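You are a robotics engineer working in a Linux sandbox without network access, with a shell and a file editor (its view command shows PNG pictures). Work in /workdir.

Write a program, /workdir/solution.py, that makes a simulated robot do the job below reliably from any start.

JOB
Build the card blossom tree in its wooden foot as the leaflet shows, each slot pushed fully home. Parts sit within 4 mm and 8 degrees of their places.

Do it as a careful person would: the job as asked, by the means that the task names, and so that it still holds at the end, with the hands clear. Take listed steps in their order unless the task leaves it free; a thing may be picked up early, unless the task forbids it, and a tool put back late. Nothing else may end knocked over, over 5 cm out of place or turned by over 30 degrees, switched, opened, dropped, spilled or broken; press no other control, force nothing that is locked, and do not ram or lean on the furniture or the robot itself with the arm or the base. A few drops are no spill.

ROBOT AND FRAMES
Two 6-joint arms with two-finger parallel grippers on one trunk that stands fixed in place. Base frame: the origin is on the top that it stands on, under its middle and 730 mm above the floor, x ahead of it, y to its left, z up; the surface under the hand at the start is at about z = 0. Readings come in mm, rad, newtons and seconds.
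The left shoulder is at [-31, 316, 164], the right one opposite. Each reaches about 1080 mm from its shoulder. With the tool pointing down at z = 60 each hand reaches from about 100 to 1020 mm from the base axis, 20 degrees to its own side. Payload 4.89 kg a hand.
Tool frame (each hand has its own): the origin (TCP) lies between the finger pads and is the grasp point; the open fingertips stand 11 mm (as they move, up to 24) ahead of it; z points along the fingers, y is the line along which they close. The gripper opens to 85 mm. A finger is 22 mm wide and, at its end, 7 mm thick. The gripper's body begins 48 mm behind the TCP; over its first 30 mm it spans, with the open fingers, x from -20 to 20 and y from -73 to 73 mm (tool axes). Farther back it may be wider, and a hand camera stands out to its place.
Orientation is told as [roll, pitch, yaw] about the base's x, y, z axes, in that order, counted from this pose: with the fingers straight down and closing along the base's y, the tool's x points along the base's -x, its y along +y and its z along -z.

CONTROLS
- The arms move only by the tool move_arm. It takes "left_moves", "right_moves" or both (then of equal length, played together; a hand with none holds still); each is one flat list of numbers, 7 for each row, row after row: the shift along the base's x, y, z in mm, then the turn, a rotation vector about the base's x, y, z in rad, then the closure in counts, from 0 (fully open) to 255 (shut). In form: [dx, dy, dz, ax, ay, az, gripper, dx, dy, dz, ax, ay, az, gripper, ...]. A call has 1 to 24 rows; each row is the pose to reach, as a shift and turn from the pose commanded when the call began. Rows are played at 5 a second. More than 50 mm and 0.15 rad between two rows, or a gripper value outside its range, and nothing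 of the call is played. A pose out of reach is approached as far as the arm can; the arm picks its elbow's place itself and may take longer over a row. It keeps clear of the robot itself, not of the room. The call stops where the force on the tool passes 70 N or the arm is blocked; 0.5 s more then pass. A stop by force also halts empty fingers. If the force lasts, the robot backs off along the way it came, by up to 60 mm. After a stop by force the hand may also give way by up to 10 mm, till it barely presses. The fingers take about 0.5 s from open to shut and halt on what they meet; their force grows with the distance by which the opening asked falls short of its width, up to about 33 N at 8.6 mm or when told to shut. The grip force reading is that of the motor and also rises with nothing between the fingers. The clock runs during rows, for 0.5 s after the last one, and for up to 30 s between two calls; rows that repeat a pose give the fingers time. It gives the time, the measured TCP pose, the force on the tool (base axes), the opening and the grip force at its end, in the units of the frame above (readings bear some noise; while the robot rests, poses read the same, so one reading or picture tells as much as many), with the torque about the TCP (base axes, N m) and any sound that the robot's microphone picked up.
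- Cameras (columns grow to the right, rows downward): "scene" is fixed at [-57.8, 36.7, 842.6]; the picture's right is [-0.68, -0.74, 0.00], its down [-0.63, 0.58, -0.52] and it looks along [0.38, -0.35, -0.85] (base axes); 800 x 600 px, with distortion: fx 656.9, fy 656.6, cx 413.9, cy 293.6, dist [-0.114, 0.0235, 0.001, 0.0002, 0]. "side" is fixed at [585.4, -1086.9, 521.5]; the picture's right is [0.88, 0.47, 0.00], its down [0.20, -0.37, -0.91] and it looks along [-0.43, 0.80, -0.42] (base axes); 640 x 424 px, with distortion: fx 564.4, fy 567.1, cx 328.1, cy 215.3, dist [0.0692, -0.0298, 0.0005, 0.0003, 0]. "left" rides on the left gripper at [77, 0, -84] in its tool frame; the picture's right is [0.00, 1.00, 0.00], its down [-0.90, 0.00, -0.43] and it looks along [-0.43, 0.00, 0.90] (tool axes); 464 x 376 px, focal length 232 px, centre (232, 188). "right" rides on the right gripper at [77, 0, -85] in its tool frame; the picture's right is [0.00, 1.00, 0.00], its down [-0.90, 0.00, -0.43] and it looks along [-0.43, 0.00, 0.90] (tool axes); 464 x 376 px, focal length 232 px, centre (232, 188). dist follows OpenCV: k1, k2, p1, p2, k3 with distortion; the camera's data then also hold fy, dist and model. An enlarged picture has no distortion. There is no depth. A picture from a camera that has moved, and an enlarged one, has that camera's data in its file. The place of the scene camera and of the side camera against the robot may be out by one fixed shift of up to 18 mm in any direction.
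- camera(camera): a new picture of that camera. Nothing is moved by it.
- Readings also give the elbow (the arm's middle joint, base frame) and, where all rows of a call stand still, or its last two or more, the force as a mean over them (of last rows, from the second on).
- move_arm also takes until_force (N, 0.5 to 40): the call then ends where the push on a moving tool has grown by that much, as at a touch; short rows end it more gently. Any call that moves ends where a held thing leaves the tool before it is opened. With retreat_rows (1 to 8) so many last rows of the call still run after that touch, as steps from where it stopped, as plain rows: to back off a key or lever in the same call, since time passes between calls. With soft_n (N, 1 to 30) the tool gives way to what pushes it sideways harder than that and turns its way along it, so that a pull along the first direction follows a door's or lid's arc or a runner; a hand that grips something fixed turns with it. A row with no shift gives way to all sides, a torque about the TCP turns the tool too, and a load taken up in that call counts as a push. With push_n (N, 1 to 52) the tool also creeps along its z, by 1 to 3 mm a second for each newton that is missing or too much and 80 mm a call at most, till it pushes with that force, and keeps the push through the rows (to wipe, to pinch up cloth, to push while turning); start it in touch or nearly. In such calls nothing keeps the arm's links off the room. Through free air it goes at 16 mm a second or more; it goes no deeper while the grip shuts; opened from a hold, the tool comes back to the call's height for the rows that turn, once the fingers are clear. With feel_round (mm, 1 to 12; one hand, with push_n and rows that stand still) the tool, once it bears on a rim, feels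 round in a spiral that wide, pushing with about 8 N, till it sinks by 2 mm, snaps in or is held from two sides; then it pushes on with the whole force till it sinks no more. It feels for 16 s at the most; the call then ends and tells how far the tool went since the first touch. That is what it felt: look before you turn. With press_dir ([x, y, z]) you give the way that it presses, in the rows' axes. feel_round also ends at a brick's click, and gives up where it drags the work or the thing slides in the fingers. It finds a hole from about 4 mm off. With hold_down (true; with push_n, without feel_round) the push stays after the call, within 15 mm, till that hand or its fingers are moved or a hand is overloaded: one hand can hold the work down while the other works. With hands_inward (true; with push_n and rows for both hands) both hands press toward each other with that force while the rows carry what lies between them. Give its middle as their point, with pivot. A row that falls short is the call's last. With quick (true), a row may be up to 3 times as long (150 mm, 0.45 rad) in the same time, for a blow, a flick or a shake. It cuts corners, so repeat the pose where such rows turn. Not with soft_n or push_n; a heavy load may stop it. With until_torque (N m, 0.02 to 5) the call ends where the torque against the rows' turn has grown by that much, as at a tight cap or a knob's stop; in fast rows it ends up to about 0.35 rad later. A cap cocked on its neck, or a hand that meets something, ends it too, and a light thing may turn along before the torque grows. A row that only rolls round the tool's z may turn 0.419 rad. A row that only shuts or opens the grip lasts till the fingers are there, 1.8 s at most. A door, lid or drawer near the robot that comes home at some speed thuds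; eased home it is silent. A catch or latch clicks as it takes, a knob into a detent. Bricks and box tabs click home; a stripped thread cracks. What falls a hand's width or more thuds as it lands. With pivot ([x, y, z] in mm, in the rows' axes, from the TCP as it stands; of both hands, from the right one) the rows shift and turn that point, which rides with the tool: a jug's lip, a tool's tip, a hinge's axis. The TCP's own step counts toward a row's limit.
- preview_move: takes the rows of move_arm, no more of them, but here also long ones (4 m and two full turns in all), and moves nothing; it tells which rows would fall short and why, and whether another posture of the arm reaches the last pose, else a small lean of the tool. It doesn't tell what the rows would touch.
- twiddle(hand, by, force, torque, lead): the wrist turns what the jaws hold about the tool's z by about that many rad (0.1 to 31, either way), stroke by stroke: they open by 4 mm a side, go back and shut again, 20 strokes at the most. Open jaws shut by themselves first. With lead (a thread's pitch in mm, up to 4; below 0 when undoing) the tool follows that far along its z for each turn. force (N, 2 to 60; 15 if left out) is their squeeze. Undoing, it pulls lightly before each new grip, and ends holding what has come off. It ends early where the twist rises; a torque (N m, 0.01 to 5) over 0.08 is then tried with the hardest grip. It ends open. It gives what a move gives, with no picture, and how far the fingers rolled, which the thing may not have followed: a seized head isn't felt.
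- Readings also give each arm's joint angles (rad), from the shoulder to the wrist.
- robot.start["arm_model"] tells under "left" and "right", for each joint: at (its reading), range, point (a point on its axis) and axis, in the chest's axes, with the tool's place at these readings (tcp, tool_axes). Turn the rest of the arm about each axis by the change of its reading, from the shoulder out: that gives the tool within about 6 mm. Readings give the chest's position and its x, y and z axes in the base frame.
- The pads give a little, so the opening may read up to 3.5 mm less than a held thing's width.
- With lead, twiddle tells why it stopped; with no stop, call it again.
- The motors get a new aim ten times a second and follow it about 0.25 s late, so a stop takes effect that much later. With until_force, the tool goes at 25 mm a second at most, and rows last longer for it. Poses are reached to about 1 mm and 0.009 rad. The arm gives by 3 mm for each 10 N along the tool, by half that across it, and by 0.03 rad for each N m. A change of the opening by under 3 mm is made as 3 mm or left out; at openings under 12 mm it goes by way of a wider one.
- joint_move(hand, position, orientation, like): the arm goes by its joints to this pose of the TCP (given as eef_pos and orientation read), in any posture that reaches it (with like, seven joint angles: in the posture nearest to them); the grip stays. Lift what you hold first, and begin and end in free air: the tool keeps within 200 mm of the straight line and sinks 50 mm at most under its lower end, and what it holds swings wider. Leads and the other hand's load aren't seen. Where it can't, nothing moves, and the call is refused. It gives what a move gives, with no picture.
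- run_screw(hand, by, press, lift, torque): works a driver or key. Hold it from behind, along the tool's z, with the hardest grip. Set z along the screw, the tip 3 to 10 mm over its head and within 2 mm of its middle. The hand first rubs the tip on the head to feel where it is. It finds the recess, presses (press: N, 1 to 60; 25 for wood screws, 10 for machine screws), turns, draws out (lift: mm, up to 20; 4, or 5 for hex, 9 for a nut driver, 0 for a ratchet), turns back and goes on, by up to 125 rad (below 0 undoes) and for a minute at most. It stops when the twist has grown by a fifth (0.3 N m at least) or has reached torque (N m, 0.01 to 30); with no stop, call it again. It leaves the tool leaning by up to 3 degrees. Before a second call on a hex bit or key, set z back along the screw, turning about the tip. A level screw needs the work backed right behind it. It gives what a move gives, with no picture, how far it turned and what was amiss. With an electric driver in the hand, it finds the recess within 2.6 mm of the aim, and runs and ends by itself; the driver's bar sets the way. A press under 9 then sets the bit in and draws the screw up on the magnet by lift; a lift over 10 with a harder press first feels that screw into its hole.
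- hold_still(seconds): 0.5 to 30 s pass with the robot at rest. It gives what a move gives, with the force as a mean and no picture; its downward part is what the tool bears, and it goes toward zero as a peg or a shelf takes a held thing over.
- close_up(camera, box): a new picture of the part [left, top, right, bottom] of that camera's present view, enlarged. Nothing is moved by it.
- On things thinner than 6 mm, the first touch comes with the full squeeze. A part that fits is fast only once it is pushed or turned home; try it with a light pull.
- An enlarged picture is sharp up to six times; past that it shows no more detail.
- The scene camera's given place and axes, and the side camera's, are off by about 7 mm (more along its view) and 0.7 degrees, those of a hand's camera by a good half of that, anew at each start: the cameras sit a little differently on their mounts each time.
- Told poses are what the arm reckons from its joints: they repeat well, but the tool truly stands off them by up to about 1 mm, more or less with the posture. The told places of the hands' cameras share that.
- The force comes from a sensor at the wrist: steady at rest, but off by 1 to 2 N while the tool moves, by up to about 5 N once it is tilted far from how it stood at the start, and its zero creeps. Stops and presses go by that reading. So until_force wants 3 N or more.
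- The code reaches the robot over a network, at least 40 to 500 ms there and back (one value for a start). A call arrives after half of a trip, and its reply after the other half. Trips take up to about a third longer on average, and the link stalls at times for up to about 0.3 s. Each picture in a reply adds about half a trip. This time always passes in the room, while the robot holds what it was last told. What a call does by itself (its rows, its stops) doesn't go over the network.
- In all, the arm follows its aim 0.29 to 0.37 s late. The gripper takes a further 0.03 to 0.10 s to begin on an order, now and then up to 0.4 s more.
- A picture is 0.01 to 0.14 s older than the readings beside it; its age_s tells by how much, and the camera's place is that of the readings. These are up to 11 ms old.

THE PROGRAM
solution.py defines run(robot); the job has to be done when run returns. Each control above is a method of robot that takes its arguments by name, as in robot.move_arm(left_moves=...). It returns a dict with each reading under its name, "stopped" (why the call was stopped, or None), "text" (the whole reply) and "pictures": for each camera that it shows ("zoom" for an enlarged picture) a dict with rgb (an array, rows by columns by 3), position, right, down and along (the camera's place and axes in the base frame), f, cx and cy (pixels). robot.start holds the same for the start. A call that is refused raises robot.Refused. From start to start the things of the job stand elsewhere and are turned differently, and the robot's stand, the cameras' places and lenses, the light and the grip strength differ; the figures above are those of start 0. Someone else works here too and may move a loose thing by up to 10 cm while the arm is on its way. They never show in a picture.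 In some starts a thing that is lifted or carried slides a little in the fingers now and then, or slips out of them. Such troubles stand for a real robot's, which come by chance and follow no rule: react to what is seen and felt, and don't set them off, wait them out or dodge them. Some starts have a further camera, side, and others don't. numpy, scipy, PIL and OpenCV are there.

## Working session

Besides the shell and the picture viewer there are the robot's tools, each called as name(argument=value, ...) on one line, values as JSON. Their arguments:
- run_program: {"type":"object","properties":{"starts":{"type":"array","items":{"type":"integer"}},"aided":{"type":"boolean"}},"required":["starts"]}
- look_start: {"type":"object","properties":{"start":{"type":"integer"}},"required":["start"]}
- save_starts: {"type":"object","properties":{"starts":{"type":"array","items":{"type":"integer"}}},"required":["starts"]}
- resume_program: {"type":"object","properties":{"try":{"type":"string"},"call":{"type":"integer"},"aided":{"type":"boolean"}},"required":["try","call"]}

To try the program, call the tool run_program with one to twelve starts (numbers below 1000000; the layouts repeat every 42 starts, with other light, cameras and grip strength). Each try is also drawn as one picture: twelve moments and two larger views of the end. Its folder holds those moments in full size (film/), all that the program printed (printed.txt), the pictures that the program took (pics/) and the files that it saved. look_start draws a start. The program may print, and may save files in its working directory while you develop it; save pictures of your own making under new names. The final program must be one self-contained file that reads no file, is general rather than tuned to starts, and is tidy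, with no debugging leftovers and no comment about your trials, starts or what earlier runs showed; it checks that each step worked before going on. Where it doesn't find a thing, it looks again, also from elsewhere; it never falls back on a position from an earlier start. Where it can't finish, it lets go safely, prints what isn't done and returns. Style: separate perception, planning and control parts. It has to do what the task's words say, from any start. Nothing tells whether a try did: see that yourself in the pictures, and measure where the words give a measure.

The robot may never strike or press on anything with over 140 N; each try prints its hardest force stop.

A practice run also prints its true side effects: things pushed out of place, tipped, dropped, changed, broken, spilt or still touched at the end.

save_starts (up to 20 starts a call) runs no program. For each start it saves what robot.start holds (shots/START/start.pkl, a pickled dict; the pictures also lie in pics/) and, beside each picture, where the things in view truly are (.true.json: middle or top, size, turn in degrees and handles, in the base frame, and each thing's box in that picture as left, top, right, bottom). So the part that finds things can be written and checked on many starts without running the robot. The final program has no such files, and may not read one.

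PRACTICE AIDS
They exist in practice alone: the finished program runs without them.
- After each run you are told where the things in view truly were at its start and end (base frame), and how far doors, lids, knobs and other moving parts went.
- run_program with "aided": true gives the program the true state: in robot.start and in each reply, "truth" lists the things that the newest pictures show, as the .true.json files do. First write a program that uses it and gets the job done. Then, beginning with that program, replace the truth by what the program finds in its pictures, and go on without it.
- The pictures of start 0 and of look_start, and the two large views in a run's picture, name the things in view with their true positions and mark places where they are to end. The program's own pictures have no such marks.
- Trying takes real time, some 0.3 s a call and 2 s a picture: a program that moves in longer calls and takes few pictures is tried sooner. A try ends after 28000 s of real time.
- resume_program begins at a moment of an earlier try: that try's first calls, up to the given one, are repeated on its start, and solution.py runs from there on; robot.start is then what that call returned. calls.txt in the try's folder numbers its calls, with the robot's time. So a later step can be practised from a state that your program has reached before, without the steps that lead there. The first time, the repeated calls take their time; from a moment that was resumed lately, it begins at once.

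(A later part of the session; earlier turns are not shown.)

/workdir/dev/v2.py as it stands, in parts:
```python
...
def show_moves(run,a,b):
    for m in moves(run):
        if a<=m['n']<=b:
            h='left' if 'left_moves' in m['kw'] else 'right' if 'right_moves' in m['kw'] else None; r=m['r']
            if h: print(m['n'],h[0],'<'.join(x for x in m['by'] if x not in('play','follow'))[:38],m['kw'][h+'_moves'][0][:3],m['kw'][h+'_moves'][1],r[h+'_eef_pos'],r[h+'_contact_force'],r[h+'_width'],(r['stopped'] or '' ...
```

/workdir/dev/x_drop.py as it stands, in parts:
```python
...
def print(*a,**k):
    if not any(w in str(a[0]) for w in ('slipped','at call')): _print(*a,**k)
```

View /workdir/runs/037_start54/film.png

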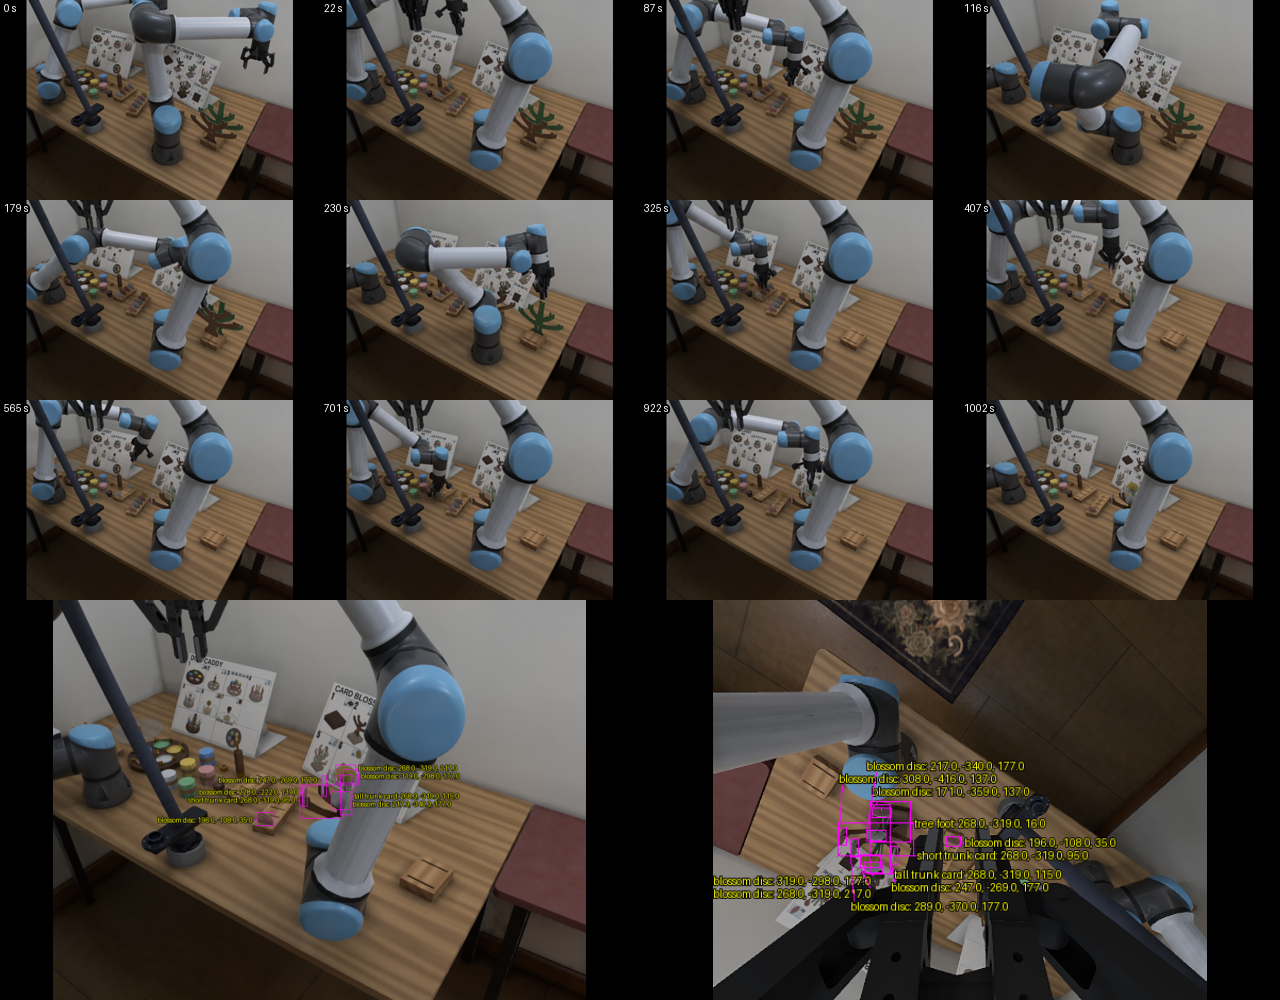

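```bash
cd /workdir/dev; cat x_log.py; cat v2.py | head -70; cat src/70_control.py
```

```text
# ---------------- development logging ----------------
import pickle, time, sys, traceback
LOG=[]; MOVES=[]; SUM=[]; JOB=[]
def callers(n=6):
    f=sys._getframe(2); names=[]
    while f and len(names)<n:
        if not f.f_code.co_name.startswith(('<','x_')): names.append(f.f_code.co_name)
        f=f.f_back
    return names
def dump_scene(scene):
    return dict(things={n:(t.kind,t.pose,t.on,t.colour,t.seat) for n,t in scene.things.items()},arms={h:(a.joints,a.opening,a.part,a.hold) for h,a in scene.arms.items()})
class Spy:
    def __init__(s,robot): s.r=robot; s.start=robot.start; s.Refused=robot.Refused; s.last=robot.start; s.n=0
    def __getattr__(s,k):
        def x_call(**kw):
            s.n+=1; s.last=r=getattr(s.r,k)(**kw)
            if k in('move_arm','hold_still'):
                MOVES.append(dict(n=s.n,kind=k,kw={a:(np.round(b[-7:],2).tolist(),len(b)//7) if a.endswith('moves') else b for a,b in kw.items()},by=callers(),
                    r={a:b for a,b in r.items() if a not in('pictures','text')},text=[l for l in r.get('text','').split('\n') if not l.startswith(('left','right','chest','clock'))]))
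            return r
        return x_call
_picture=Sight.picture
def x_picture(self,scene,hand,box=None):
    p=_picture(self,scene,hand,box)
    LOG.append(dict(n=self.robot.n,hand=hand,by=callers(),truth=self.robot.last.get('truth'),mount=self.mounts[hand],**dump_scene(scene))); return p
Sight.picture=x_picture
_look=Sight.look
def x_look(self,scene,hand,root):
    f=_look(self,scene,hand,root); LOG[-1].update(root=root,score=f.score(scene.group(root)),support=f.support,shown=f.shown,fit={n:f.things[n].pose for n in f.play}); return f
Sight.look=x_look
_held=Sight.held_pose
def x_held(self,scene,viewer,part,root):
    p=_held(self,scene,viewer,part,root); print('  held',part,None if p is None else (twist_of(inverse(scene.pose_of(part))@p)*[1,1,1,57,57,57]).round(1)); return p
Sight.held_pose=x_held
_push=Arms.push_down
def x_push(self,hand,home,force):
    n=self.robot.n; _push(self,hand,home,force); SUM.append(f"{hand[0]}{self.height(hand)-home:.1f}"+'*'*((self.robot.n-n-2)//2))
Arms.push_down=x_push
_bad=Sight.badly_seated
def x_bad(self,scene,pictures):
    r=_bad(self,scene,pictures); SUM.append(f'[{len(pictures)} views {r}]'); return r
Sight.badly_seated=x_bad
_perform=Job.perform
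def x_perform(self,step):
    try: _perform(self,step)
    except Trouble: print(f"  at call {self.arms.robot.n} {type(step).__name__} {step.hand} {step.part}"); raise
    if isinstance(step,Drag): SUM.append('drag:'+self.table.root(step.part))
    if isinstance(step,Place) and SUM[-1][0]!='[': SUM[-1]+=f"/{LOG[-1].get('support',{}).get(step.part,9):.1f}"
Job.perform=x_perform
_init=Job.__init__
def x_init(self,robot): _init(self,robot); JOB.append(self)
Job.__init__=x_init
_run=run
def run(robot):
    t=time.time(); spy=Spy(robot)
    try: _run(spy)
    except Exception: print(traceback.format_exc()[-900:])
    finally:
        pickle.dump(LOG,open('log.pkl','wb')); pickle.dump(MOVES,open('moves.pkl','wb'))
        print(*SUM); print('min score',round(min([e['score'] for e in LOG if 'score' in e] or [0]),2),'calls',spy.n,'real',round(time.time()-t),'clock',JOB[0].arms.reading['clock'])
import sys; sys.path.insert(0,'/workdir/dev')
from common import *
from util import load
from mont import mont
import numpy as np,cv2
np.set_printoptions(precision=2,suppress=True,linewidth=200)
S=load_src('[1-7]*.py')
def scene_of(e,known=True): return S.Scene({n:S.Thing(*t) for n,t in e['things'].items()},{h:S.ArmState(*a) for h,a in e['arms'].items()},known)
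def log(run):
    L=pickle.load(open(f'/workdir/runs/{run}/log.pkl','rb')); F=sorted((p for p in glob.glob(f'/workdir/runs/{run}/pics/*.png') if '/000_' not in p),key=lambda p:int(os.path.basename(p).split('_')[0]))
    if len(F)!=len(L): print('pictures',len(F),'log',len(L))
    for e,p in zip(L,F): e['path']=p
    return L
def moves(run): return pickle.load(open(f'/workdir/runs/{run}/moves.pkl','rb'))
def pic(run,e):
    p=e['path']; c=load(p); P=S.Picture(c,e['hand'],scene_of(e)); P.rgb=c['rgb']; P.path=p; return P
def overlay(pic,camera,things,names=None,scale=2,spread=0.8):
    im=cv2.resize(pic.rgb[:,:,::-1],None,fx=scale,fy=scale,interpolation=cv2.INTER_CUBIC)
    for n in names or things:
        t=things[n]; m=pic.visible_edges(camera,things,n)
        if not m.any(): continue
        P=S.apply(t.pose,t.shape.edges.points[m]); T=t.shape.edges.tangents[m]@t.pose[:3,:3].T
        px,runs,d=pic.project(camera,P,T); nr=S.unit(runs[:,::-1]*(1,-1)); off,su=pic.edge_offsets(px,nr,np.full(len(px),spread))
        for p,s in zip(px,su):
            cv2.circle(im,tuple(np.round(((p+0.5)*scale-0.5)*16).astype(int).tolist()),int(8*scale),(0,255,0) if s>0.5 else (0,0,255),-1,cv2.LINE_AA,4)
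    return im
def show_moves(run,a,b):
    for m in moves(run):
        if a<=m['n']<=b:
            h='left' if 'left_moves' in m['kw'] else 'right' if 'right_moves' in m['kw'] else None; r=m['r']
            if h: print(m['n'],h[0],'<'.join(x for x in m['by'] if x not in('play','follow'))[:38],m['kw'][h+'_moves'][0][:3],m['kw'][h+'_moves'][1],r[h+'_eef_pos'],r[h+'_contact_force'],r[h+'_width'],(r['stopped'] or '')[:30])


# ======================================================================================
# Control: arms and grippers
# ======================================================================================

FULL_OPENING = 85.0
LEAST_HELD_WIDTH = 1.0
SLOW_ZONE = 28.0
OVERTRAVEL = 4.0


class Slipped(Trouble):
    """The part is no longer between the fingers."""


class Blocked(Trouble):
    """An arm cannot do its work in the posture that it is in."""


class Bumped(Blocked):
    """An arm met something where the way should have been free."""


class Arms:
    """Moves the arms and grippers, and keeps the latest readings."""

    def __init__(self, robot):
        self.robot = robot
        self.reading = robot.start
        self.closure = dict.fromkeys(HANDS, 0)
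        self.holding = dict.fromkeys(HANDS, False)

    def tool(self, hand):
        turn = Rotation.from_euler("xyz", self.reading[f"{hand}_orientation"]).as_rotvec()
        return pose(self.reading[f"{hand}_eef_pos"], turn) @ TOOL_DOWN

    def joints(self, hand):
        return inverse_kinematics(hand, self.tool(hand))[0][0]

    def width(self, hand):
        return self.reading[f"{hand}_width"]

    def height(self, hand):
        return self.reading[f"{hand}_eef_pos"][2]

    def leaning(self):
        return "leant on" in self.reading["text"]

    def check_grips(self):
        for hand in HANDS:
            if self.holding[hand] and self.width(hand) < LEAST_HELD_WIDTH:
                self.holding[hand] = False
                raise Slipped(f"the part slipped out of the {hand} hand")

    def pause(self):
        """Lets the arms come to rest."""
        self.reading = self.robot.hold_still(seconds=0.5)
        self.check_grips()

    def send(self, control, hand, rows, **options):
        moves = np.c_[rows, np.full(len(rows), self.closure[hand])].ravel().tolist()
        try:
            return control(**{f"{hand}_moves": moves}, **options)
        except self.robot.Refused as refusal:
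            raise Trouble(f"a move was refused: {refusal}") from refusal

    def rows_through(self, hand, tools):
        origin = self.tool(hand)
        return [np.r_[tool[:3, 3] - origin[:3, 3], turn_between(origin, tool)] for tool in tools]

    def out_of_reach(self, hand, tools):
        """Those of these poses that the robot says its arm would fall short of."""
        text = self.send(self.robot.preview_move, hand, self.rows_through(hand, tools))["text"]
        listed = re.search(r"fall short: row (\d+(, \d+)*)", text)
        return [tools[int(row) - 1] for row in listed.group(1).split(",")] if listed else []

    def play(self, hand, rows, until_force=None, **options):
        """Plays rows of a shift and a turn in one call. Tells whether it ended early at a touch."""
        aim = self.tool(hand)[:3, 3] + rows[-1][:3]
        guard = {"until_force": until_force} if until_force else {}
        was_leaning = self.leaning()
        self.reading = self.send(self.robot.move_arm, hand, rows, **guard, **options)
        self.check_grips()
        stopped = self.reading["stopped"]
        if stopped and guard and "as much as was asked" in stopped:
            return True
        if stopped:
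            raise Bumped(f"the {hand} arm was stopped: {stopped}")
        if self.leaning() and not was_leaning:
            raise Bumped(f"the {hand} arm touched something")
        if np.linalg.norm(self.tool(hand)[:3, 3] - aim) > 20:
            raise Blocked(f"the {hand} arm fell short of its aim")
        return False

    def follow(self, hand, tools, until_force=None):
        """Moves the tool through these poses in one call."""
        return self.play(hand, self.rows_through(hand, tools), until_force)

    def slide(self, hand, target, stride, until_force=None):
        """Moves the tool to a pose in a straight line."""
        origin = self.tool(hand)
        distance, angle = gap(origin, target)
        count = int(max(distance, 200 * angle) / stride) + 1
        tools = [blend(origin, target, (row + 1) / count) for row in range(count)]
        return any(self.follow(hand, tools[first:first + ROWS_PER_CALL], until_force)
                   for first in range(0, count, ROWS_PER_CALL))

    def shift(self, hand, way, stride, until_force=None, **options):
        """Shifts the tool and leaves its aim alone in all other respects, so that an exact alignment is kept."""
        count = int(np.linalg.norm(way) / stride) + 1
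        calls = np.array_split(np.tile(np.r_[way, 0, 0, 0] / count, (count, 1)), (count - 1) // ROWS_PER_CALL + 1)
        return any(self.play(hand, np.cumsum(steps, axis=0), until_force, **options) for steps in calls)

    def go_to_height(self, hand, height, stride, until_force=None):
        return self.shift(hand, (height - self.height(hand)) * UP, stride, until_force)

    def push_down(self, hand, home, force):
        """Lowers the tool a little past a height, or until it is stopped twice at the same place."""
        if not self.go_to_height(hand, home + SLOW_ZONE, 3.0, force):
            self.go_to_height(hand, home - OVERTRAVEL, 1.45, force)
        stop = np.inf
        while home + 1.5 < self.height(hand) < stop - 1.5:
            stop = self.height(hand)
            self.shift(hand, 3 * UP, 3.0)
            self.go_to_height(hand, home - OVERTRAVEL, 1.45, force)

    def align(self, hand, target, point):
        """Brings the tool to a pose close by, and a point of its frame as exactly over its place as the motors allow."""
        self.slide(hand, target, 5.0)
        for _ in range(4):
            self.pause()
            error = (apply(target, point) - apply(self.tool(hand), point)) * (1, 1, 0)
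            if np.linalg.norm(error) < 0.6:
                break
            self.shift(hand, error, 5.0)
        distance, angle = gap(self.tool(hand), target)
        if distance > 4 or angle > 0.025:
            raise Blocked(f"the {hand} arm cannot line its hand up")

    def open(self, hand, opening):
        self.holding[hand] = False
        closure = round(255 * (1 - opening / FULL_OPENING))
        if closure != self.closure[hand]:
            self.closure[hand] = closure
            self.play(hand, np.zeros((2, 6)))

    def release(self, hand):
        """Opens the fingers a little wider than what they may hold."""
        self.open(hand, PINCH_OPENING if self.width(hand) > DISC_RADIUS else WORK_OPENING)

    def grip(self, hand, width=CARD_THICKNESS):
        """Shuts the fingers. Tells whether they hold something of this width."""
        self.open(hand, 0.0)
        self.pause()
        self.holding[hand] = max(width - 4, LEAST_HELD_WIDTH) < self.width(hand) < width + 1.5
        return self.holding[hand]
```

```bash
cd /workdir/dev; ./py <<'E'
show_moves('037_start54',236,292)
L=log('037_start54')
for e in L:
    if 236<=e['n']<=292: print(e['n'],e['by'][:3],e.get('score'),os.path.basename(e['path']), {k:v[:3,3].round(1) for k,v in e.get('fit',{}).items() if k in('rack5','disc 1 of rack5')}, {k:round(v,2) for k,v in e.get('support',{}).items()})
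E
```

```text
238 l send<travel<go_to<approach [102.7, 119.62, 5.4] 20 [346.2, -96.8, 204.6] [-0.9, -1.2, 0.5] 16.8 
240 l send<travel<go_to<approach [69.01, 134.25, 20.5] 20 [415.2, 37.9, 224.6] [-1.9, -1.2, 0.8] 16.8 
243 l send<shift<go_to_height<approach<take_ [-0.0, -0.0, -119.4] 10 [415.6, 37.8, 106.1] [-1.2, -1.3, 1.0] 16.8 
248 l send<slide<align<approach [-0.84, -0.65, -1.09] 1 [414.7, 37.3, 105.2] [-1.7, -1.8, 1.0] 16.8 
250 l send<shift<go_to_height<take_hold<pick [-0.0, -0.0, -45.09] 12 [414.7, 37.2, 59.4] [-1.3, -1.4, 0.8] 16.8 
251 l send<open<grip<take_hold<pick [0.0, 0.0, 0.0] 2 [414.8, 37.2, 59.5] [-1.1, -1.4, 1.0] 0.0 
253 l send<open<release<let_go<take_hold [0.0, 0.0, 0.0] 2 [414.8, 37.2, 59.4] [-1.3, -1.4, 1.0] 16.8 
254 l send<shift<go_to_height<let_go<take_ho [0.0, 0.0, 45.71] 6 [414.9, 37.2, 105.6] [-1.7, -1.7, 0.3] 16.8 
255 l send<shift<go_to_height<rise<back_off [0.0, 0.0, 120.0] 13 [414.4, 37.2, 224.8] [-1.5, -1.6, 0.4] 16.8 
257 l send<travel<go_to<approach [0.36, 0.05, 0.31] 3 [414.4, 37.3, 225.9] [-1.5, -1.5, 0.8] 16.8 
260 l send<shift<go_to_height<approach<take_ [-0.0, -0.0, -120.69] 11 [415.0, 37.3, 105.1] [-1.7, -1.3, 1.0] 16.8 
265 l send<slide<align<approach [-0.03, -0.3, -0.09] 1 [414.8, 37.4, 105.2] [-1.2, -1.9, 0.9] 16.8 
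267 l send<shift<go_to_height<take_hold<pick [-0.0, -0.0, -45.09] 12 [415.3, 37.0, 59.7] [-1.0, -1.5, 0.6] 16.8 
268 l send<open<grip<take_hold<pick [0.0, 0.0, 0.0] 2 [415.3, 37.0, 59.7] [-1.1, -1.7, 0.8] 0.0 
270 l send<open<release<let_go<take_hold [0.0, 0.0, 0.0] 2 [415.3, 37.0, 59.6] [-1.2, -1.4, 1.0] 16.8 
271 l send<shift<go_to_height<let_go<take_ho [0.0, 0.0, 45.51] 6 [415.1, 37.1, 104.8] [-1.4, -1.5, 0.0] 16.8 
272 l send<shift<go_to_height<rise<back_off [0.0, 0.0, 120.0] 13 [415.1, 37.1, 225.3] [-1.6, -1.3, 0.2] 16.8 
274 l send<travel<go_to<approach [-0.23, -0.1, -0.19] 3 [415.1, 37.1, 225.2] [-1.9, -1.7, 0.6] 16.8 
277 l send<shift<go_to_height<approach<take_ [-0.0, -0.0, -120.09] 11 [414.9, 37.0, 104.4] [-1.5, -2.1, 0.8] 16.8 
282 l send<slide<align<approach [-0.47, -0.22, 0.51] 1 [414.1, 36.4, 105.6] [-1.9, -1.7, 0.7] 16.8 
284 l send<shift<go_to_height<take_hold<pick [-0.0, -0.0, -45.29] 12 [414.6, 36.7, 60.2] [-1.7, -1.5, 1.4] 16.8 
285 l send<open<grip<take_hold<pick [0.0, 0.0, 0.0] 2 [414.6, 36.6, 60.3] [-1.3, -2.0, 1.0] 0.0 
287 l send<open<release<let_go<take_hold [0.0, 0.0, 0.0] 2 [414.6, 36.6, 60.3] [-1.2, -1.7, 1.1] 16.8 
288 l send<shift<go_to_height<let_go<take_ho [0.0, 0.0, 44.81] 5 [414.6, 36.6, 104.7] [-1.8, -2.0, 0.5] 16.8 
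289 l send<shift<go_to_height<rise<back_off [0.0, 0.0, 120.0] 12 [414.2, 36.8, 224.9] [-1.5, -1.5, 0.7] 16.8 
291 l send<travel<go_to<approach [0.23, -0.02, 0.21] 3 [414.1, 37.0, 224.7] [-1.6, -1.4, 0.4] 16.8 
236 ['picture_of', 'look', 'look'] 0.7041898082752526 271_zoom.png {} {'foot': np.float64(0.75), 'short': np.float64(0.73), 'tall': np.float64(0.72), 'disc 3 of rack5': np.float64(0.71), 'disc 4 of rack5': np.float64(0.0)}
242 ['glance', 'approach', 'take_hold'] None 277_left.png {} {}
245 ['picture_of', 'look', 'look'] 0.4884004248790868 280_zoom.png {'rack5': array([339.7,  52. ,  -0. ]), 'disc 1 of rack5': array([415.3,  51.7,  35. ])} {'rack5': np.float64(0.58), 'disc 1 of rack5': np.float64(0.06), 'disc 2 of rack5': np.float64(0.65), 'disc 5 of rack5': np.float64(0.7)}
246 ['glance', 'look', 'approach'] None 281_left.png {} {}
247 ['picture_of', 'look', 'look'] 0.49129785943574833 282_zoom.png {'rack5': array([339.6,  52.1,  -0. ]), 'disc 1 of rack5': array([415.1,  51.8,  35. ])} {'rack5': np.float64(0.58), 'disc 1 of rack5': np.float64(0.11), 'disc 2 of rack5': np.float64(0.63), 'disc 5 of rack5': np.float64(0.7)}
259 ['glance', 'approach', 'take_hold'] None 295_left.png {} {}
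262 ['picture_of', 'look', 'look'] 0.48615191329713414 299_zoom.png {'rack5': array([339.5,  52.1,  -0. ]), 'disc 1 of rack5': array([414.4,  51.7,  35. ])} {'rack5': np.float64(0.57), 'disc 1 of rack5': np.float64(0.08), 'disc 2 of rack5': np.float64(0.64), 'disc 5 of rack5': np.float64(0.64)}
263 ['glance', 'look', 'approach'] None 300_left.png {} {}
264 ['picture_of', 'look', 'look'] 0.48828372714498386 301_zoom.png {'rack5': array([339.9,  51.8,  -0. ]), 'disc 1 of rack5': array([415.5,  51.5,  35. ])} {'rack5': np.float64(0.57), 'disc 1 of rack5': np.float64(0.09), 'disc 2 of rack5': np.float64(0.64), 'disc 5 of rack5': np.float64(0.66)}
276 ['glance', 'approach', 'take_hold'] None 313_left.png {} {}
279 ['picture_of', 'look', 'look'] 0.4807777222847131 317_zoom.png {'rack5': array([339.7,  51.7,  -0. ]), 'disc 1 of rack5': array([415.2,  51.3,  35. ])} {'rack5': np.float64(0.56), 'disc 1 of rack5': np.float64(0.1), 'disc 2 of rack5': np.float64(0.62), 'disc 5 of rack5': np.float64(0.71)}
280 ['glance', 'look', 'approach'] None 318_left.png {} {}
281 ['picture_of', 'look', 'look'] 0.48683699782733497 319_zoom.png {'rack5': array([339.7,  51.6,  -0. ]), 'disc 1 of rack5': array([415.1,  51.3,  35. ])} {'rack5': np.float64(0.57), 'disc 1 of rack5': np.float64(0.09), 'disc 2 of rack5': np.float64(0.62), 'disc 5 of rack5': np.float64(0.71)}
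```

```bash
cd /workdir/dev; cat src/55_sight.py; cat src/50_edges.py
```

```text
# ======================================================================================
# Perception: finding the things
# ======================================================================================

TABLE_AREA = ((-20, -760), (520, 330))
FALLING_AREA = ((-20, -760), (560, 330))
LEAFLET_AREA = ((420, -520, -0.45), (680, 100, 0.45))
NEARBY = np.array([130.0, 130.0, 0.8])
FROM_AFAR, FROM_NEAR = (6, 4, 2.5, 1.5, 0.8, 0.4), (2.5, 1.5, 0.8, 0.4)
GOOD_SCORE, SURE_SCORE, FOUND_SCORE, LEAST_SCORE = 0.6, 0.5, 0.42, 0.3
NOVELTY = 0.25
PLACES_AROUND = [(0, 0), (5, 0), (-5, 0), (0, 5), (0, -5)]
UPPER_MIDDLE = np.array([77, 0, 387, 251])
IN_FINGERS = np.array([10.0, 0.3, 10.0, 0.003, 0.2, 0.003])
IN_SEAT = np.array([1.0, 1.0, 4.0, 0.04, 0.04, 0.02])
PLACE_TOLERANCE, TURN_TOLERANCE = 4.0, np.radians(8)


def unpacked_kit():
    """All things with the parts that they hold at first, far off the table until they are found."""
    away = pose((-5000, 0, 0))
    things = {root: Thing(root, away, seat=away) for root in ROOTS}
    for index, card in enumerate(CARDS):
        things[card] = Thing(card, away @ stand_seat(index), "stand", seat=stand_seat(index))
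    for rack, count in RACKS.items():
        for index in range(count):
            seat = rack_seat(rack, index)
            things[f"disc {index + 1} of {rack}"] = Thing("disc", away @ seat, rack, seat=seat)
    return things


def vacant(things, root, places):
    """Those places at which no other thing stands."""
    centres = np.c_[places[:, :2], np.full(len(places), 15.0)]
    gaps = [SHAPES[other].distance(apply(inverse(things[other].pose), centres)) for other in ROOTS if other != root]
    return places[np.min(gaps, axis=0) > 25]


def oddness(disc):
    """How much the pose of a fallen disc speaks against a fit: most lie flat, and all touch the table."""
    return 0.06 * (not disc.lying) + 0.02 * abs(disc.pose[2, 3] - resting(disc.tilt)[2, 3])


def tint(fit, name):
    """How red and how yellow a card or disc looks in the pictures of a fit."""
    thing, samples = fit.things[name], [np.zeros((1, 3))]
    for index, picture in enumerate(fit.pictures):
        camera = fit.camera(index)
        facing = unit(apply(inverse(thing.pose), camera[:3, 3]))[1]
        points = apply(thing.pose, thing.shape.face() + (0, np.sign(facing) * CARD_THICKNESS / 2, 0))
        points = points[picture.unhidden(camera, fit.things, name, points) & (abs(facing) > 0.2)]
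        columns, rows = np.round(picture.project(camera, points, points)[0]).astype(int).T
        samples.append(picture.colours[rows, columns])
    return np.median(np.concatenate(samples), axis=0)[1:]


def coloured(fit):
    """The things of a fit, with the discs sorted into the colours that the tips take."""
    tints = {name: tint(fit, name) for name, thing in fit.things.items() if thing.kind == "disc"}
    yellow = max(tints, key=lambda name: tints[name][1] - 0.4 * tints[name][0])
    order = sorted(set(tints) - {yellow}, key=lambda name: -tints[name][0]) + [yellow]
    return {**fit.things, **{name: replace(fit.things[name], colour=tip.colour) for name, tip in zip(order, TIPS)}}


class Sight:
    """Takes pictures with the hands' cameras, and tells from them where things are."""

    def __init__(self, robot):
        self.robot = robot
        self.mounts = {hand: np.eye(4) for hand in HANDS}
        self.calibrated = set()

    def picture(self, scene, hand, box=None):
        if box is None:
            return Picture(self.robot.camera(camera=hand)["pictures"][hand], hand, scene)
        return Picture(self.robot.close_up(camera=hand, box=box.tolist())["pictures"]["zoom"], hand, scene)

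    def picture_of(self, scene, hand, names):
        """A picture that is enlarged to these things."""
        points = np.concatenate([apply(scene.pose_of(name), scene.things[name].shape.edges.points) for name in names])
        local = apply(inverse(scene.tool(hand) @ CAMERA_MOUNT), points)
        shares = local[:, :2] / np.maximum(local[:, 2:], 30) * CAMERA_FOCAL / CAMERA_SIZE + 0.5
        low, high = np.clip(shares.min(0) - 0.04, 0, 1), np.clip(shares.max(0) + 0.04, 0, 1)
        half = max((high - low).max() / 2, 0.1)
        middle = np.clip((low + high) / 2, half, 1 - half)
        box = np.r_[(middle - half) * CAMERA_SIZE, (middle + half) * CAMERA_SIZE]
        return self.picture(scene, hand, box if half < 0.47 else None)

    def fit(self, things, names, pictures, spreads):
        hand = pictures[0].hand
        play = {name: play_of(things[name]) for name in names}
        mount_play = np.full(6, FIRM) if hand in self.calibrated else MOUNT_ERROR
        return Fit(things, play, pictures, self.mounts[hand], mount_play).run(spreads)

    def search(self, scene, root, pictures, low, high):
        """The best fit of a thing and its parts between two bounds (x, y, yaw)."""
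        things, group = scene.posed_things(), scene.group(root)
        views = [(picture, picture.told @ self.mounts[picture.hand]) for picture in pictures]
        places = likely_places(views, telling_edges(things, group), vacant(things, root, grid_of_places(low, high)))
        fits = [self.fit(moved_things(things, root, level_pose(*place)), group, pictures, FROM_AFAR[:-1])
                for place in places]
        return max(fits, key=lambda fit: fit.score(group))

    def find_anywhere(self, scene, root, pictures):
        """The scene with a thing found anywhere on the table, or None."""
        period = np.pi / 2 if root == "foot" else np.pi
        first_yaw = yaw_of(scene.things[root].pose) - period / 2
        bounds = LEAFLET_AREA if root == "leaflet" else np.c_[TABLE_AREA, (first_yaw, first_yaw + period)]
        fit, group = self.search(scene, root, pictures, *bounds), scene.group(root)
        if fit.score(group) < FOUND_SCORE:
            return None
        green_is_short = root == "stand" and not scene.known and tint(fit, "tall")[0] > tint(fit, "short")[0]
        return scene.found_at(root, fit.things[root].pose @ level_pose(0, 0, np.pi * green_is_short))

    def disc_fits(self, scene, name, pictures, area, tilts):
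        """Fits of a fallen disc within an area of the open table, begun at these tilts; the best first."""
        edges, fits = SHAPES["disc"].edges, []
        rim = np.random.default_rng(0).permutation(np.flatnonzero(edges.creases))
        views = [(picture, picture.told @ self.mounts[picture.hand]) for picture in pictures]
        for tilt in tilts:
            attitude = resting(tilt)
            places = grid_of_places(*np.c_[area, (0, 2 * np.pi if tilt else 0.1)])
            centres = np.c_[places[:, :2], np.tile((attitude[2, 3], 0.0), (len(places), 1))]
            gaps = scene.thing_gaps(centres, [name])
            propped = gaps < DISC_RADIUS + 15 if 0 < tilt < np.pi / 2 else True
            places = places[(gaps > 0) & (scene.room_gaps(centres) > 0) & propped]
            outline = apply(attitude, edges.points[rim]), edges.tangents[rim] @ attitude[:3, :3].T
            for place in likely_places(views, outline, places) if len(places) else ():
                things = scene.seated(name, None, level_pose(*place) @ attitude).posed_things()
                fits.append(self.fit(things, [name], pictures, FROM_AFAR[1:-1]))
        return sorted(fits, key=lambda fit: oddness(fit.things[name]) - fit.score([name]))

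    def fallen_discs(self, scene, name, pictures, earlier_pictures):
        """The poses on the open table at which these pictures show something new like a disc, the likeliest first."""
        for picture in pictures:
            picture.discount(picture.told @ self.mounts[picture.hand], scene.posed_things().values(), earlier_pictures)
        fits = self.disc_fits(scene, name, pictures, FALLING_AREA, np.radians((0, 30, 60, 90)))
        earlier_scores = [self.fit(fit.things, [name], earlier_pictures, FROM_NEAR[2:3]).score([name]) for fit in fits]
        return [fit.things[name].pose for fit, earlier in zip(fits, earlier_scores)
                if fit.score([name]) > max(FOUND_SCORE, earlier + NOVELTY)]

    def fallen_pose(self, scene, name, pictures):
        """The exact pose of a fallen disc, with the slot of one that lies flat; None if it proves to be no disc."""
        spot = scene.things[name].pose[:2, 3]
        fits = self.disc_fits(scene, name, pictures, (spot - 24, spot + 25), np.linspace(0, np.pi / 2, 7))
        fits = [fit for fit in fits if np.linalg.norm(fit.things[name].pose[:2, 3] - spot) < 40][:1]
        if not fits or fits[0].score([name]) < SURE_SCORE:
            return None
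        found = fits[0].things[name]
        if found.lying:
            turned = [level_pose(*found.pose[:2, 3], yaw) @ resting(0) for yaw in np.arange(24) * np.pi / 12]
            fits = [self.fit(moved_things(fits[0].things, name, frame), [name], pictures, FROM_NEAR) for frame in turned]
        return max(fits, key=lambda fit: fit.score([name])).things[name].pose

    def calibrate(self, scene, hand, pictures):
        """Finds how a camera sits on its hand, and with that the exact places and the colours of the things."""
        fit = self.fit(scene.posed_things(), [name for name in scene.things if name != "leaflet"], pictures, FROM_AFAR)
        self.mounts[hand] = fit.mount
        self.calibrated.add(hand)
        plain = any(thing.kind == "disc" and thing.colour is None for thing in scene.things.values())
        return replace(scene, things=coloured(fit) if plain else fit.things)

    def glance(self, scene, hand):
        """The scene with those things found anew that a wide picture shows to have left their places."""
        pictures = [self.picture(scene, hand)]
        for root in ROOTS:
            group, frame = scene.group(root), scene.things[root].pose
            fit = self.fit(scene.posed_things(), group, pictures, FROM_NEAR[:-1])
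            if fit.shown[root] > 60 and fit.score(group) < SURE_SCORE:
                middle = np.r_[frame[:2, 3], yaw_of(frame)]
                other = self.search(scene, root, pictures, middle - NEARBY, middle + NEARBY)
                if other.score(group) > max(fit.score(group) + 0.1, FOUND_SCORE):
                    scene = scene.found_at(root, other.things[root].pose)
        return scene

    def look(self, scene, hand, root):
        """A fit of a thing and its parts to an enlarged picture.

        A poor fit is begun again from places around. A card that is seen edge-on also matches
        one thickness aside, so other leans are tried as well.
        """
        group = scene.group(root)
        pictures = [self.picture_of(scene, hand, group)]
        best = self.fit(scene.posed_things(), group, pictures, FROM_NEAR)
        for x, y in PLACES_AROUND if best.score(group) < GOOD_SCORE else ():
            things = moved_things(scene.posed_things(), root, shifted(scene.things[root].pose, (x, y, 0)))
            best = max(best, self.fit(things, group, pictures, FROM_AFAR[1:]), key=lambda fit: fit.score(group))
        for card, lean in itertools.product([card for card in CARDS if card in group], (0.02, -0.02)):
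            leaning = moved_things(best.things, card, best.things[card].pose @ pose(turn=(lean, 0, 0)))
            best = max(best, self.fit(leaning, group, pictures, FROM_NEAR[1:]), key=lambda fit: fit.score(group))
        return best

    def held_pose(self, scene, viewer, part, root):
        """The pose of a part that may have slid in the other hand's fingers, measured against a thing; or None."""
        things, group = scene.posed_things(), scene.group(root)
        pictures = [self.picture_of(scene, viewer, group + [part]), self.picture_of(scene, viewer, [part])]
        steady = {name: 0.3 * play_of(things[name]) if name != root else np.full(6, FIRM) for name in group}
        mount = Fit(things, steady, pictures[:1], self.mounts[viewer], 0.4 * MOUNT_ERROR).run(FROM_NEAR).mount
        edges = things[part].shape.edges
        plane = things[part].pose @ pose(things[part].shape.centre) @ FACE_UP
        into = inverse(plane) @ things[part].pose
        order = np.random.default_rng(0).permutation(np.flatnonzero(edges.creases))
        outline = apply(into, edges.points[order]), edges.tangents[order] @ into[:3, :3].T
        views = [(pictures[0], inverse(plane) @ pictures[0].told @ mount)]
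        places = likely_places(views, outline, grid_of_places((-36, -36, -0.52), (37, 37, 0.53)))
        fits = []
        for x, y, turn in [(0, 0, 0)] + [(x, y, turn + more) for x, y, turn in places for more in (0, -0.25, 0.25)]:
            slid = {**things, part: replace(things[part], pose=plane @ level_pose(x, y, turn) @ into)}
            fits.append(Fit(slid, {part: IN_FINGERS}, pictures, mount).run(FROM_NEAR))
        best = max(fits, key=lambda fit: fit.score([part]))
        return best.things[part].pose if best.score([part]) > LEAST_SCORE else None

    def badly_seated(self, scene, pictures):
        """The parts of the tree that these pictures show off their seats, or not at all."""
        parts = [name for name in scene.group("foot") if name != "foot"]
        play = {"foot": ON_TABLE, **dict.fromkeys(parts, IN_SEAT)}
        fit = Fit(scene.posed_things(), play, pictures, self.mounts[pictures[0].hand]).run(FROM_AFAR[1:])

        def sits_well(name):
            thing = fit.things[name]
            distance, angle = gap(thing.pose, fit.things[thing.on].pose @ thing.seat)
            return fit.support[name] > LEAST_SCORE and distance < PLACE_TOLERANCE and angle < TURN_TOLERANCE

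        return [name for name in parts if not sits_well(name)]


# ======================================================================================
# Perception: matching the edges of known shapes to pictures
# ======================================================================================

COLOUR_AXES = np.array([[1 / 3, 1 / 3, 1 / 3], [1.0, -1.0, 0.0], [0.4, 0.4, -0.8]], np.float32).T
DIRECTIONS = 8
FIRM = 1e-4
CAMERA_SLACK = np.array([0.4, 0.4, 0.4, 0.0015, 0.0015, 0.0015])
MOUNT_ERROR = np.array([4.0, 4.0, 4.0, 0.008, 0.008, 0.008])
ON_TABLE = np.array([30.0, 30.0, FIRM, FIRM, FIRM, 0.3])
ON_ITS_FACE = np.array([30.0, FIRM, 30.0, FIRM, 0.5, FIRM])
ON_ITS_RIM = np.array([10.0, 10.0, 0.1, 0.01, FIRM, 0.3])
CARD_PLAY = np.array([0.5, 0.3, 0.1, 0.015, 0.002, 0.007])
DISC_PLAY = np.array([0.5, 0.5, 0.2, 0.02, 0.005, 0.01])
EDGE_NOISE = 1.2
SEARCH_STEP = np.array([12.0, 12.0, 0.13])


class Picture:
    """A picture from a hand's camera, with the robot as it stood then."""

    def __init__(self, data, hand, scene):
        self.hand = hand
        self.told = np.eye(4)
        self.told[:3] = np.c_[data["right"], data["down"], data["along"], data["position"]]
        self.focal, self.centre = data["f"], np.array([data["cx"], data["cy"]]) - 0.5
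        self.colours = cv2.GaussianBlur(np.log(data["rgb"].astype(np.float32) + 12) @ COLOUR_AXES, (0, 0), 0.7)
        self.size = np.array(self.colours.shape[1::-1])
        self.slopes = [cv2.Sobel(self.colours, -1, *order, scale=1 / 8) for order in ((1, 0), (0, 1))]
        self.grain = np.median(np.linalg.norm(np.dstack(self.slopes), axis=-1))
        self.robot = np.concatenate([MAST_SPHERES] + [scene.arm_spheres(arm, shell_only=True) for arm in HANDS])

    def project(self, camera, points, tangents):
        """Pixels of edge points, the edges' directions there in pixels per mm, and the points' depths."""
        local, along = apply(inverse(camera), points), tangents @ camera[:3, :3]
        depth = np.maximum(local[..., 2:], 1.0)
        flat = local[..., :2] / depth
        return flat * self.focal + self.centre, (along[..., :2] - flat * along[..., 2:]) * self.focal / depth, depth

    def contains(self, pixels, border=3):
        return ((pixels > border) & (pixels < self.size - 1 - border)).all(-1)

    def unhidden(self, camera, things, name, points):
        """Which points of a thing neither the robot nor any thing hides."""
        eye = camera[:3, 3]
        clear = self.contains(self.project(camera, points, points)[0]) & ~spheres_hide(self.robot, eye, points)
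        for other, thing in things.items():
            into = inverse(thing.pose)
            margin = -0.7 if other in (name, things[name].on) else 0.3
            clear[clear] = ~thing.shape.hides(apply(into, eye), apply(into, points[clear]), margin)
        return clear

    def visible_edges(self, camera, things, name):
        """Which edge points of a thing should show."""
        thing = things[name]
        edges = thing.shape.edges
        facing = (edges.faces * unit(apply(inverse(thing.pose), camera[:3, 3]) - edges.points)[:, None]).sum(-1)
        shown = (facing.max(1) > 0.04) & (edges.creases | (facing.min(1) <= 0.04))
        shown[shown] = self.unhidden(camera, things, name, apply(thing.pose, edges.points[shown]))
        return shown

    def edge_offsets(self, pixels, normals, spreads):
        """How far along its normal each expected edge is found, and how sure that is (0 to 1)."""
        reach = int(min(2.5 * spreads.max(), 30)) + 2
        steps = np.arange(-reach, reach + 1)
        tangents = normals @ np.array([[0, 1], [-1, 0]])
        lines = pixels[:, None] + steps[:, None] * normals[:, None]
        taps = [(lines + shift * tangents[:, None]).astype(np.float32) for shift in (-1.5, 0, 1.5)]
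        slopes = np.stack([sum(cv2.remap(slope, tap, None, cv2.INTER_LINEAR) for tap in taps) / 3
                           for slope in self.slopes], axis=-1)
        across, along = (np.linalg.norm((slopes * way[:, None, None]).sum(-1), axis=-1) for way in (normals, tangents))
        before, middle, behind = across[:, :-2], across[:, 1:-1], across[:, 2:]
        peaks = (middle > before) & (middle >= behind) & (middle > 1.5 * along[:, 1:-1])
        offsets = steps[1:-1] + peaks * 0.5 * (behind - before) / np.maximum(2 * middle - before - behind, 1e-9)
        strengths = peaks * middle ** 4 / (middle ** 4 + (2 * self.grain) ** 4)
        masses = strengths * np.exp(-0.5 * (offsets / spreads[:, None]) ** 2)
        total = masses.sum(1)
        return (masses * offsets).sum(1) / np.maximum(total, 1e-9), total / (total + 0.25)

    def directed_edges(self):
        """For each of several directions, a map of the edges that run that way."""
        x, y = self.slopes
        doubled = cv2.GaussianBlur(np.dstack([(y * y - x * x).sum(-1), -2 * (x * y).sum(-1)]), (0, 0), 1.0)
        power = np.linalg.norm(doubled, axis=-1)
        angles = 2 * np.pi * np.arange(DIRECTIONS) / DIRECTIONS
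        aligned = np.maximum(unit(doubled) @ np.array([np.cos(angles), np.sin(angles)], np.float32), 0) ** 2
        return aligned * (power / (power + (3 * self.grain) ** 2))[..., None]

    def discount(self, camera, things, earlier_pictures):
        """Leaves the edges of known things out of searches, and all that an earlier picture from this place shows."""
        points = np.concatenate([apply(thing.pose, thing.shape.edges.points) for thing in things])
        pixels = self.project(camera, points, points)[0]
        known = np.zeros_like(self.directed_edges)
        known[tuple(np.round(pixels[self.contains(pixels, 0)]).astype(int).T[::-1])] = 1
        known = cv2.dilate(known, np.ones((7, 7)))
        for earlier in earlier_pictures:
            distance, angle = gap(self.told, earlier.told)
            if distance < 5 and angle < 0.02 and self.focal == earlier.focal:
                known += cv2.dilate(earlier.directed_edges, np.ones((3, 3)))
        self.directed_edges = np.maximum(self.directed_edges - known, 0)

    def votes(self, camera, points, tangents, tolerance):
        """For each set of edge points (n, m, 3): how well edges agree within a tolerance in mm, and the share in view."""
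        radius = round(tolerance * self.focal / max(abs(camera[2, 3]), 150))
        near = cv2.dilate(self.directed_edges, cv2.getStructuringElement(cv2.MORPH_ELLIPSE, (2 * radius + 1,) * 2))
        near -= near.mean(-1, keepdims=True)
        pixels, runs, _ = self.project(camera, points, tangents)
        columns, rows = np.moveaxis(np.clip(pixels + 0.5, 0, self.size - 1).astype(int), -1, 0)
        directions = np.round(np.arctan2(runs[..., 1], runs[..., 0]) * DIRECTIONS / np.pi).astype(int) % DIRECTIONS
        inside = self.contains(pixels)
        return np.array([(near[rows, columns, directions] * inside).mean(-1), inside.mean(-1)])


def spheres_hide(spheres, eye, points):
    """Which points these spheres hide, apart from those around the eye itself."""
    spheres = spheres[np.linalg.norm(spheres[:, :3] - eye, axis=1) > spheres[:, 3] + 15]
    rays, centres = points - eye, spheres[:, :3] - eye
    lengths = np.linalg.norm(rays, axis=1, keepdims=True)
    ahead = rays / lengths @ centres.T
    nearest = np.clip(ahead, 0, lengths)
    return ((centres ** 2).sum(1) - 2 * nearest * ahead + nearest ** 2 < spheres[:, 3] ** 2).any(1)


def twist_of(frame):
    return np.r_[frame[:3, 3], Rotation.from_matrix(frame[:3, :3]).as_rotvec()]


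def twist_rows(frame, points, pulls):
    """How edge offsets change as a frame shifts along its own axes and turns about them."""
    pulls = pulls @ frame[:3, :3]
    return np.c_[pulls, np.cross(apply(inverse(frame), points), pulls)]


def play_of(thing):
    """How far a thing may stand off its due pose, along and about its own axes."""
    if thing.fallen:
        return ON_ITS_FACE if thing.lying else ON_ITS_RIM
    if thing.on is None:
        return ON_TABLE
    return DISC_PLAY if thing.kind == "disc" else CARD_PLAY


class Fit:
    """Adjusts the poses of things, and the mount of the camera, until their edges lie on those in pictures.

    play tells for each thing to be adjusted how far it may stand off its due pose. Afterwards,
    support tells for each of them the share of its edges that were found, and shown how many
    edge points should have been visible.
    """

    def __init__(self, things, play, pictures, mount, mount_play=np.full(6, FIRM)):
        self.things, self.play, self.pictures = dict(things), play, pictures
        self.first_poses = {name: things[name].pose for name in play}
        self.first_mount = self.mount = mount
        self.mount_play = mount_play
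        self.slack = [np.eye(4)] * len(pictures)
        self.support, self.shown = {}, {}

    def camera(self, index):
        return self.pictures[index].told @ self.mount @ self.slack[index]

    def run(self, spreads):
        """Fits from coarse to fine; each spread tells in mm how far off an edge is expected."""
        for spread in spreads:
            shown = [{name: picture.visible_edges(self.camera(index), self.things, name) for name in self.play}
                     for index, picture in enumerate(self.pictures)]
            for _ in range(3):
                self.improve(shown, spread)
        return self

    def score(self, names):
        """The share of these things' edges that were found; it counts for less where few are in view."""
        return sum(self.support[name] * self.shown[name] for name in names) / (sum(map(self.shown.get, names)) + 20)

    def carriers(self, name):
        """A thing and those beneath it, as far as they are being adjusted."""
        return [name] + self.carriers(self.things[name].on) if name in self.play else []

    def deviations(self):
        """How far each thing, each picture's camera and the mount stand off their due poses, and how far they may."""
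        offsets = []
        for name in self.play:
            thing = self.things[name]
            due = self.things[thing.on].pose @ thing.seat if thing.on in self.things else self.first_poses[name]
            offsets.append(inverse(due) @ thing.pose)
        offsets += self.slack + [inverse(self.first_mount) @ self.mount]
        allowed = [*self.play.values()] + [CAMERA_SLACK] * len(self.slack) + [self.mount_play]
        return np.concatenate([twist_of(offset) for offset in offsets]), np.concatenate(allowed)

    def measure(self, index, shown, spread):
        """For the edge points in a picture: their things, their offsets, their weights and the rows of the fit."""
        picture, camera, names = self.pictures[index], self.camera(index), list(self.play)
        owners = np.repeat(np.arange(len(names)), [shown[name].sum() for name in names])
        things = [(self.things[name].pose, self.things[name].shape.edges, shown[name]) for name in names]
        points = np.concatenate([apply(frame, edges.points[chosen]) for frame, edges, chosen in things])
        tangents = np.concatenate([edges.tangents[chosen] @ frame[:3, :3].T for frame, edges, chosen in things])
        pixels, runs, depth = picture.project(camera, points, tangents)
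        normals, scales = unit(runs[:, ::-1] * (1, -1)), picture.focal / depth
        offsets, sureness = picture.edge_offsets(pixels, normals, np.maximum(spread * scales[:, 0], 0.8))
        pulls = scales * np.c_[normals, -(normals * (pixels - picture.centre)).sum(1) / picture.focal] @ camera[:3, :3].T
        rows = np.zeros((len(points), len(names) + len(self.pictures) + 1, 6))
        rows[:, -1] = rows[:, len(names) + index] = -twist_rows(camera, points, pulls)
        for number, name in enumerate(names):
            own = owners == number
            for carrier in self.carriers(name):
                rows[own, names.index(carrier)] = twist_rows(self.things[carrier].pose, points[own], pulls[own])
        return owners, offsets, sureness, np.minimum(np.linalg.norm(runs, axis=1), 1), rows.reshape(len(points), -1)

    def improve(self, shown, spread):
        """One step of weighted least squares."""
        deviations, allowed = self.deviations()
        matrix, vector = np.diag(allowed ** -2.0), -deviations / allowed ** 2
        found, expected = np.zeros((2, len(self.play)))
        for index, chosen in enumerate(shown):
            if any(mask.any() for mask in chosen.values()):
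                owners, offsets, sureness, lengths, rows = self.measure(index, chosen, spread)
                weighted = rows.T * (sureness * lengths / EDGE_NOISE ** 2)
                matrix, vector = matrix + weighted @ rows, vector + weighted @ offsets
                found += np.bincount(owners, sureness * lengths, len(found))
                expected += np.bincount(owners, lengths, len(found))
        self.support, self.shown = dict(zip(self.play, found / (expected + 1))), dict(zip(self.play, expected))
        twists = allowed * np.linalg.solve(matrix * np.outer(allowed, allowed), vector * allowed)
        changes = [pose(twist[:3], twist[3:]) for twist in twists.reshape(-1, 6)]
        for name, change in zip(self.play, changes):
            self.things = moved_things(self.things, name, self.things[name].pose @ change)
        self.slack = [slack @ change for slack, change in zip(self.slack, changes[len(self.play):])]
        self.mount = self.mount @ changes[-1]


def telling_edges(things, names):
    """Edge points of these things that show from above, and their directions, shuffled, in the first one's frame."""
    points, tangents = [], []
    for name in names:
        edges, frame = things[name].shape.edges, inverse(things[names[0]].pose) @ things[name].pose
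        placed = apply(frame, edges.points)
        chosen = edges.creases & (placed[:, 2] > 2 * things[names[0]].shape.half[2] - 1)
        chosen |= (name == "leaflet") & (edges.faces[..., 0].min(1) < -0.5)
        points.append(placed[chosen][::1 if name == names[0] else 3])
        tangents.append((edges.tangents[chosen] @ frame[:3, :3].T)[::1 if name == names[0] else 3])
    points, tangents = np.concatenate(points), np.concatenate(tangents)
    order = np.random.default_rng(0).permutation(len(points))
    return points[order], tangents[order]


def grid_of_places(low, high):
    """Places (x, y, yaw) between two bounds."""
    return np.stack(np.meshgrid(*map(np.arange, low, high, SEARCH_STEP)), axis=-1).reshape(-1, 3)


def likely_places(views, edges, places):
    """The three best places on and between those of a grid for a thing with these edges.

    A view is a picture and the pose of its camera.
    """
    step = SEARCH_STEP
    neighbours = np.array(list(itertools.product((-1, 0, 1), repeat=3)))
    for level in range(4):
        used = [column[:120 if level else 60] for column in edges]
        scores = np.concatenate([place_scores(views, used, batch, 0.6 * step[0] + 1.5)
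                                 for batch in np.array_split(places, len(places) // 12000 + 1)])
        best = distinct(places[np.argsort(-scores)], 1.2 * step if level < 3 else (25, 25, 0.4), 300 >> level)
        step = step / 2
        places = (best[:, None] + neighbours * step).reshape(-1, 3)
    return best[:3]


def place_scores(views, edges, places, tolerance):
    turns = np.swapaxes(Rotation.from_euler("z", places[:, 2:]).as_matrix(), 1, 2)
    points = edges[0] @ turns + (places * (1, 1, 0))[:, None]
    votes, in_view = sum(picture.votes(camera, points, edges[1] @ turns, tolerance) for picture, camera in views)
    return votes / (in_view + 0.7)


def distinct(places, spacing, count):
    """The first places of a list that do not lie within a spacing of an earlier one."""
    kept = []
    places = places[:40 * count]
    while len(places) and len(kept) < count:
        kept.append(places[0])
        places = places[(np.abs(places - places[0]) > spacing).any(1)]
    return np.array(kept)
```

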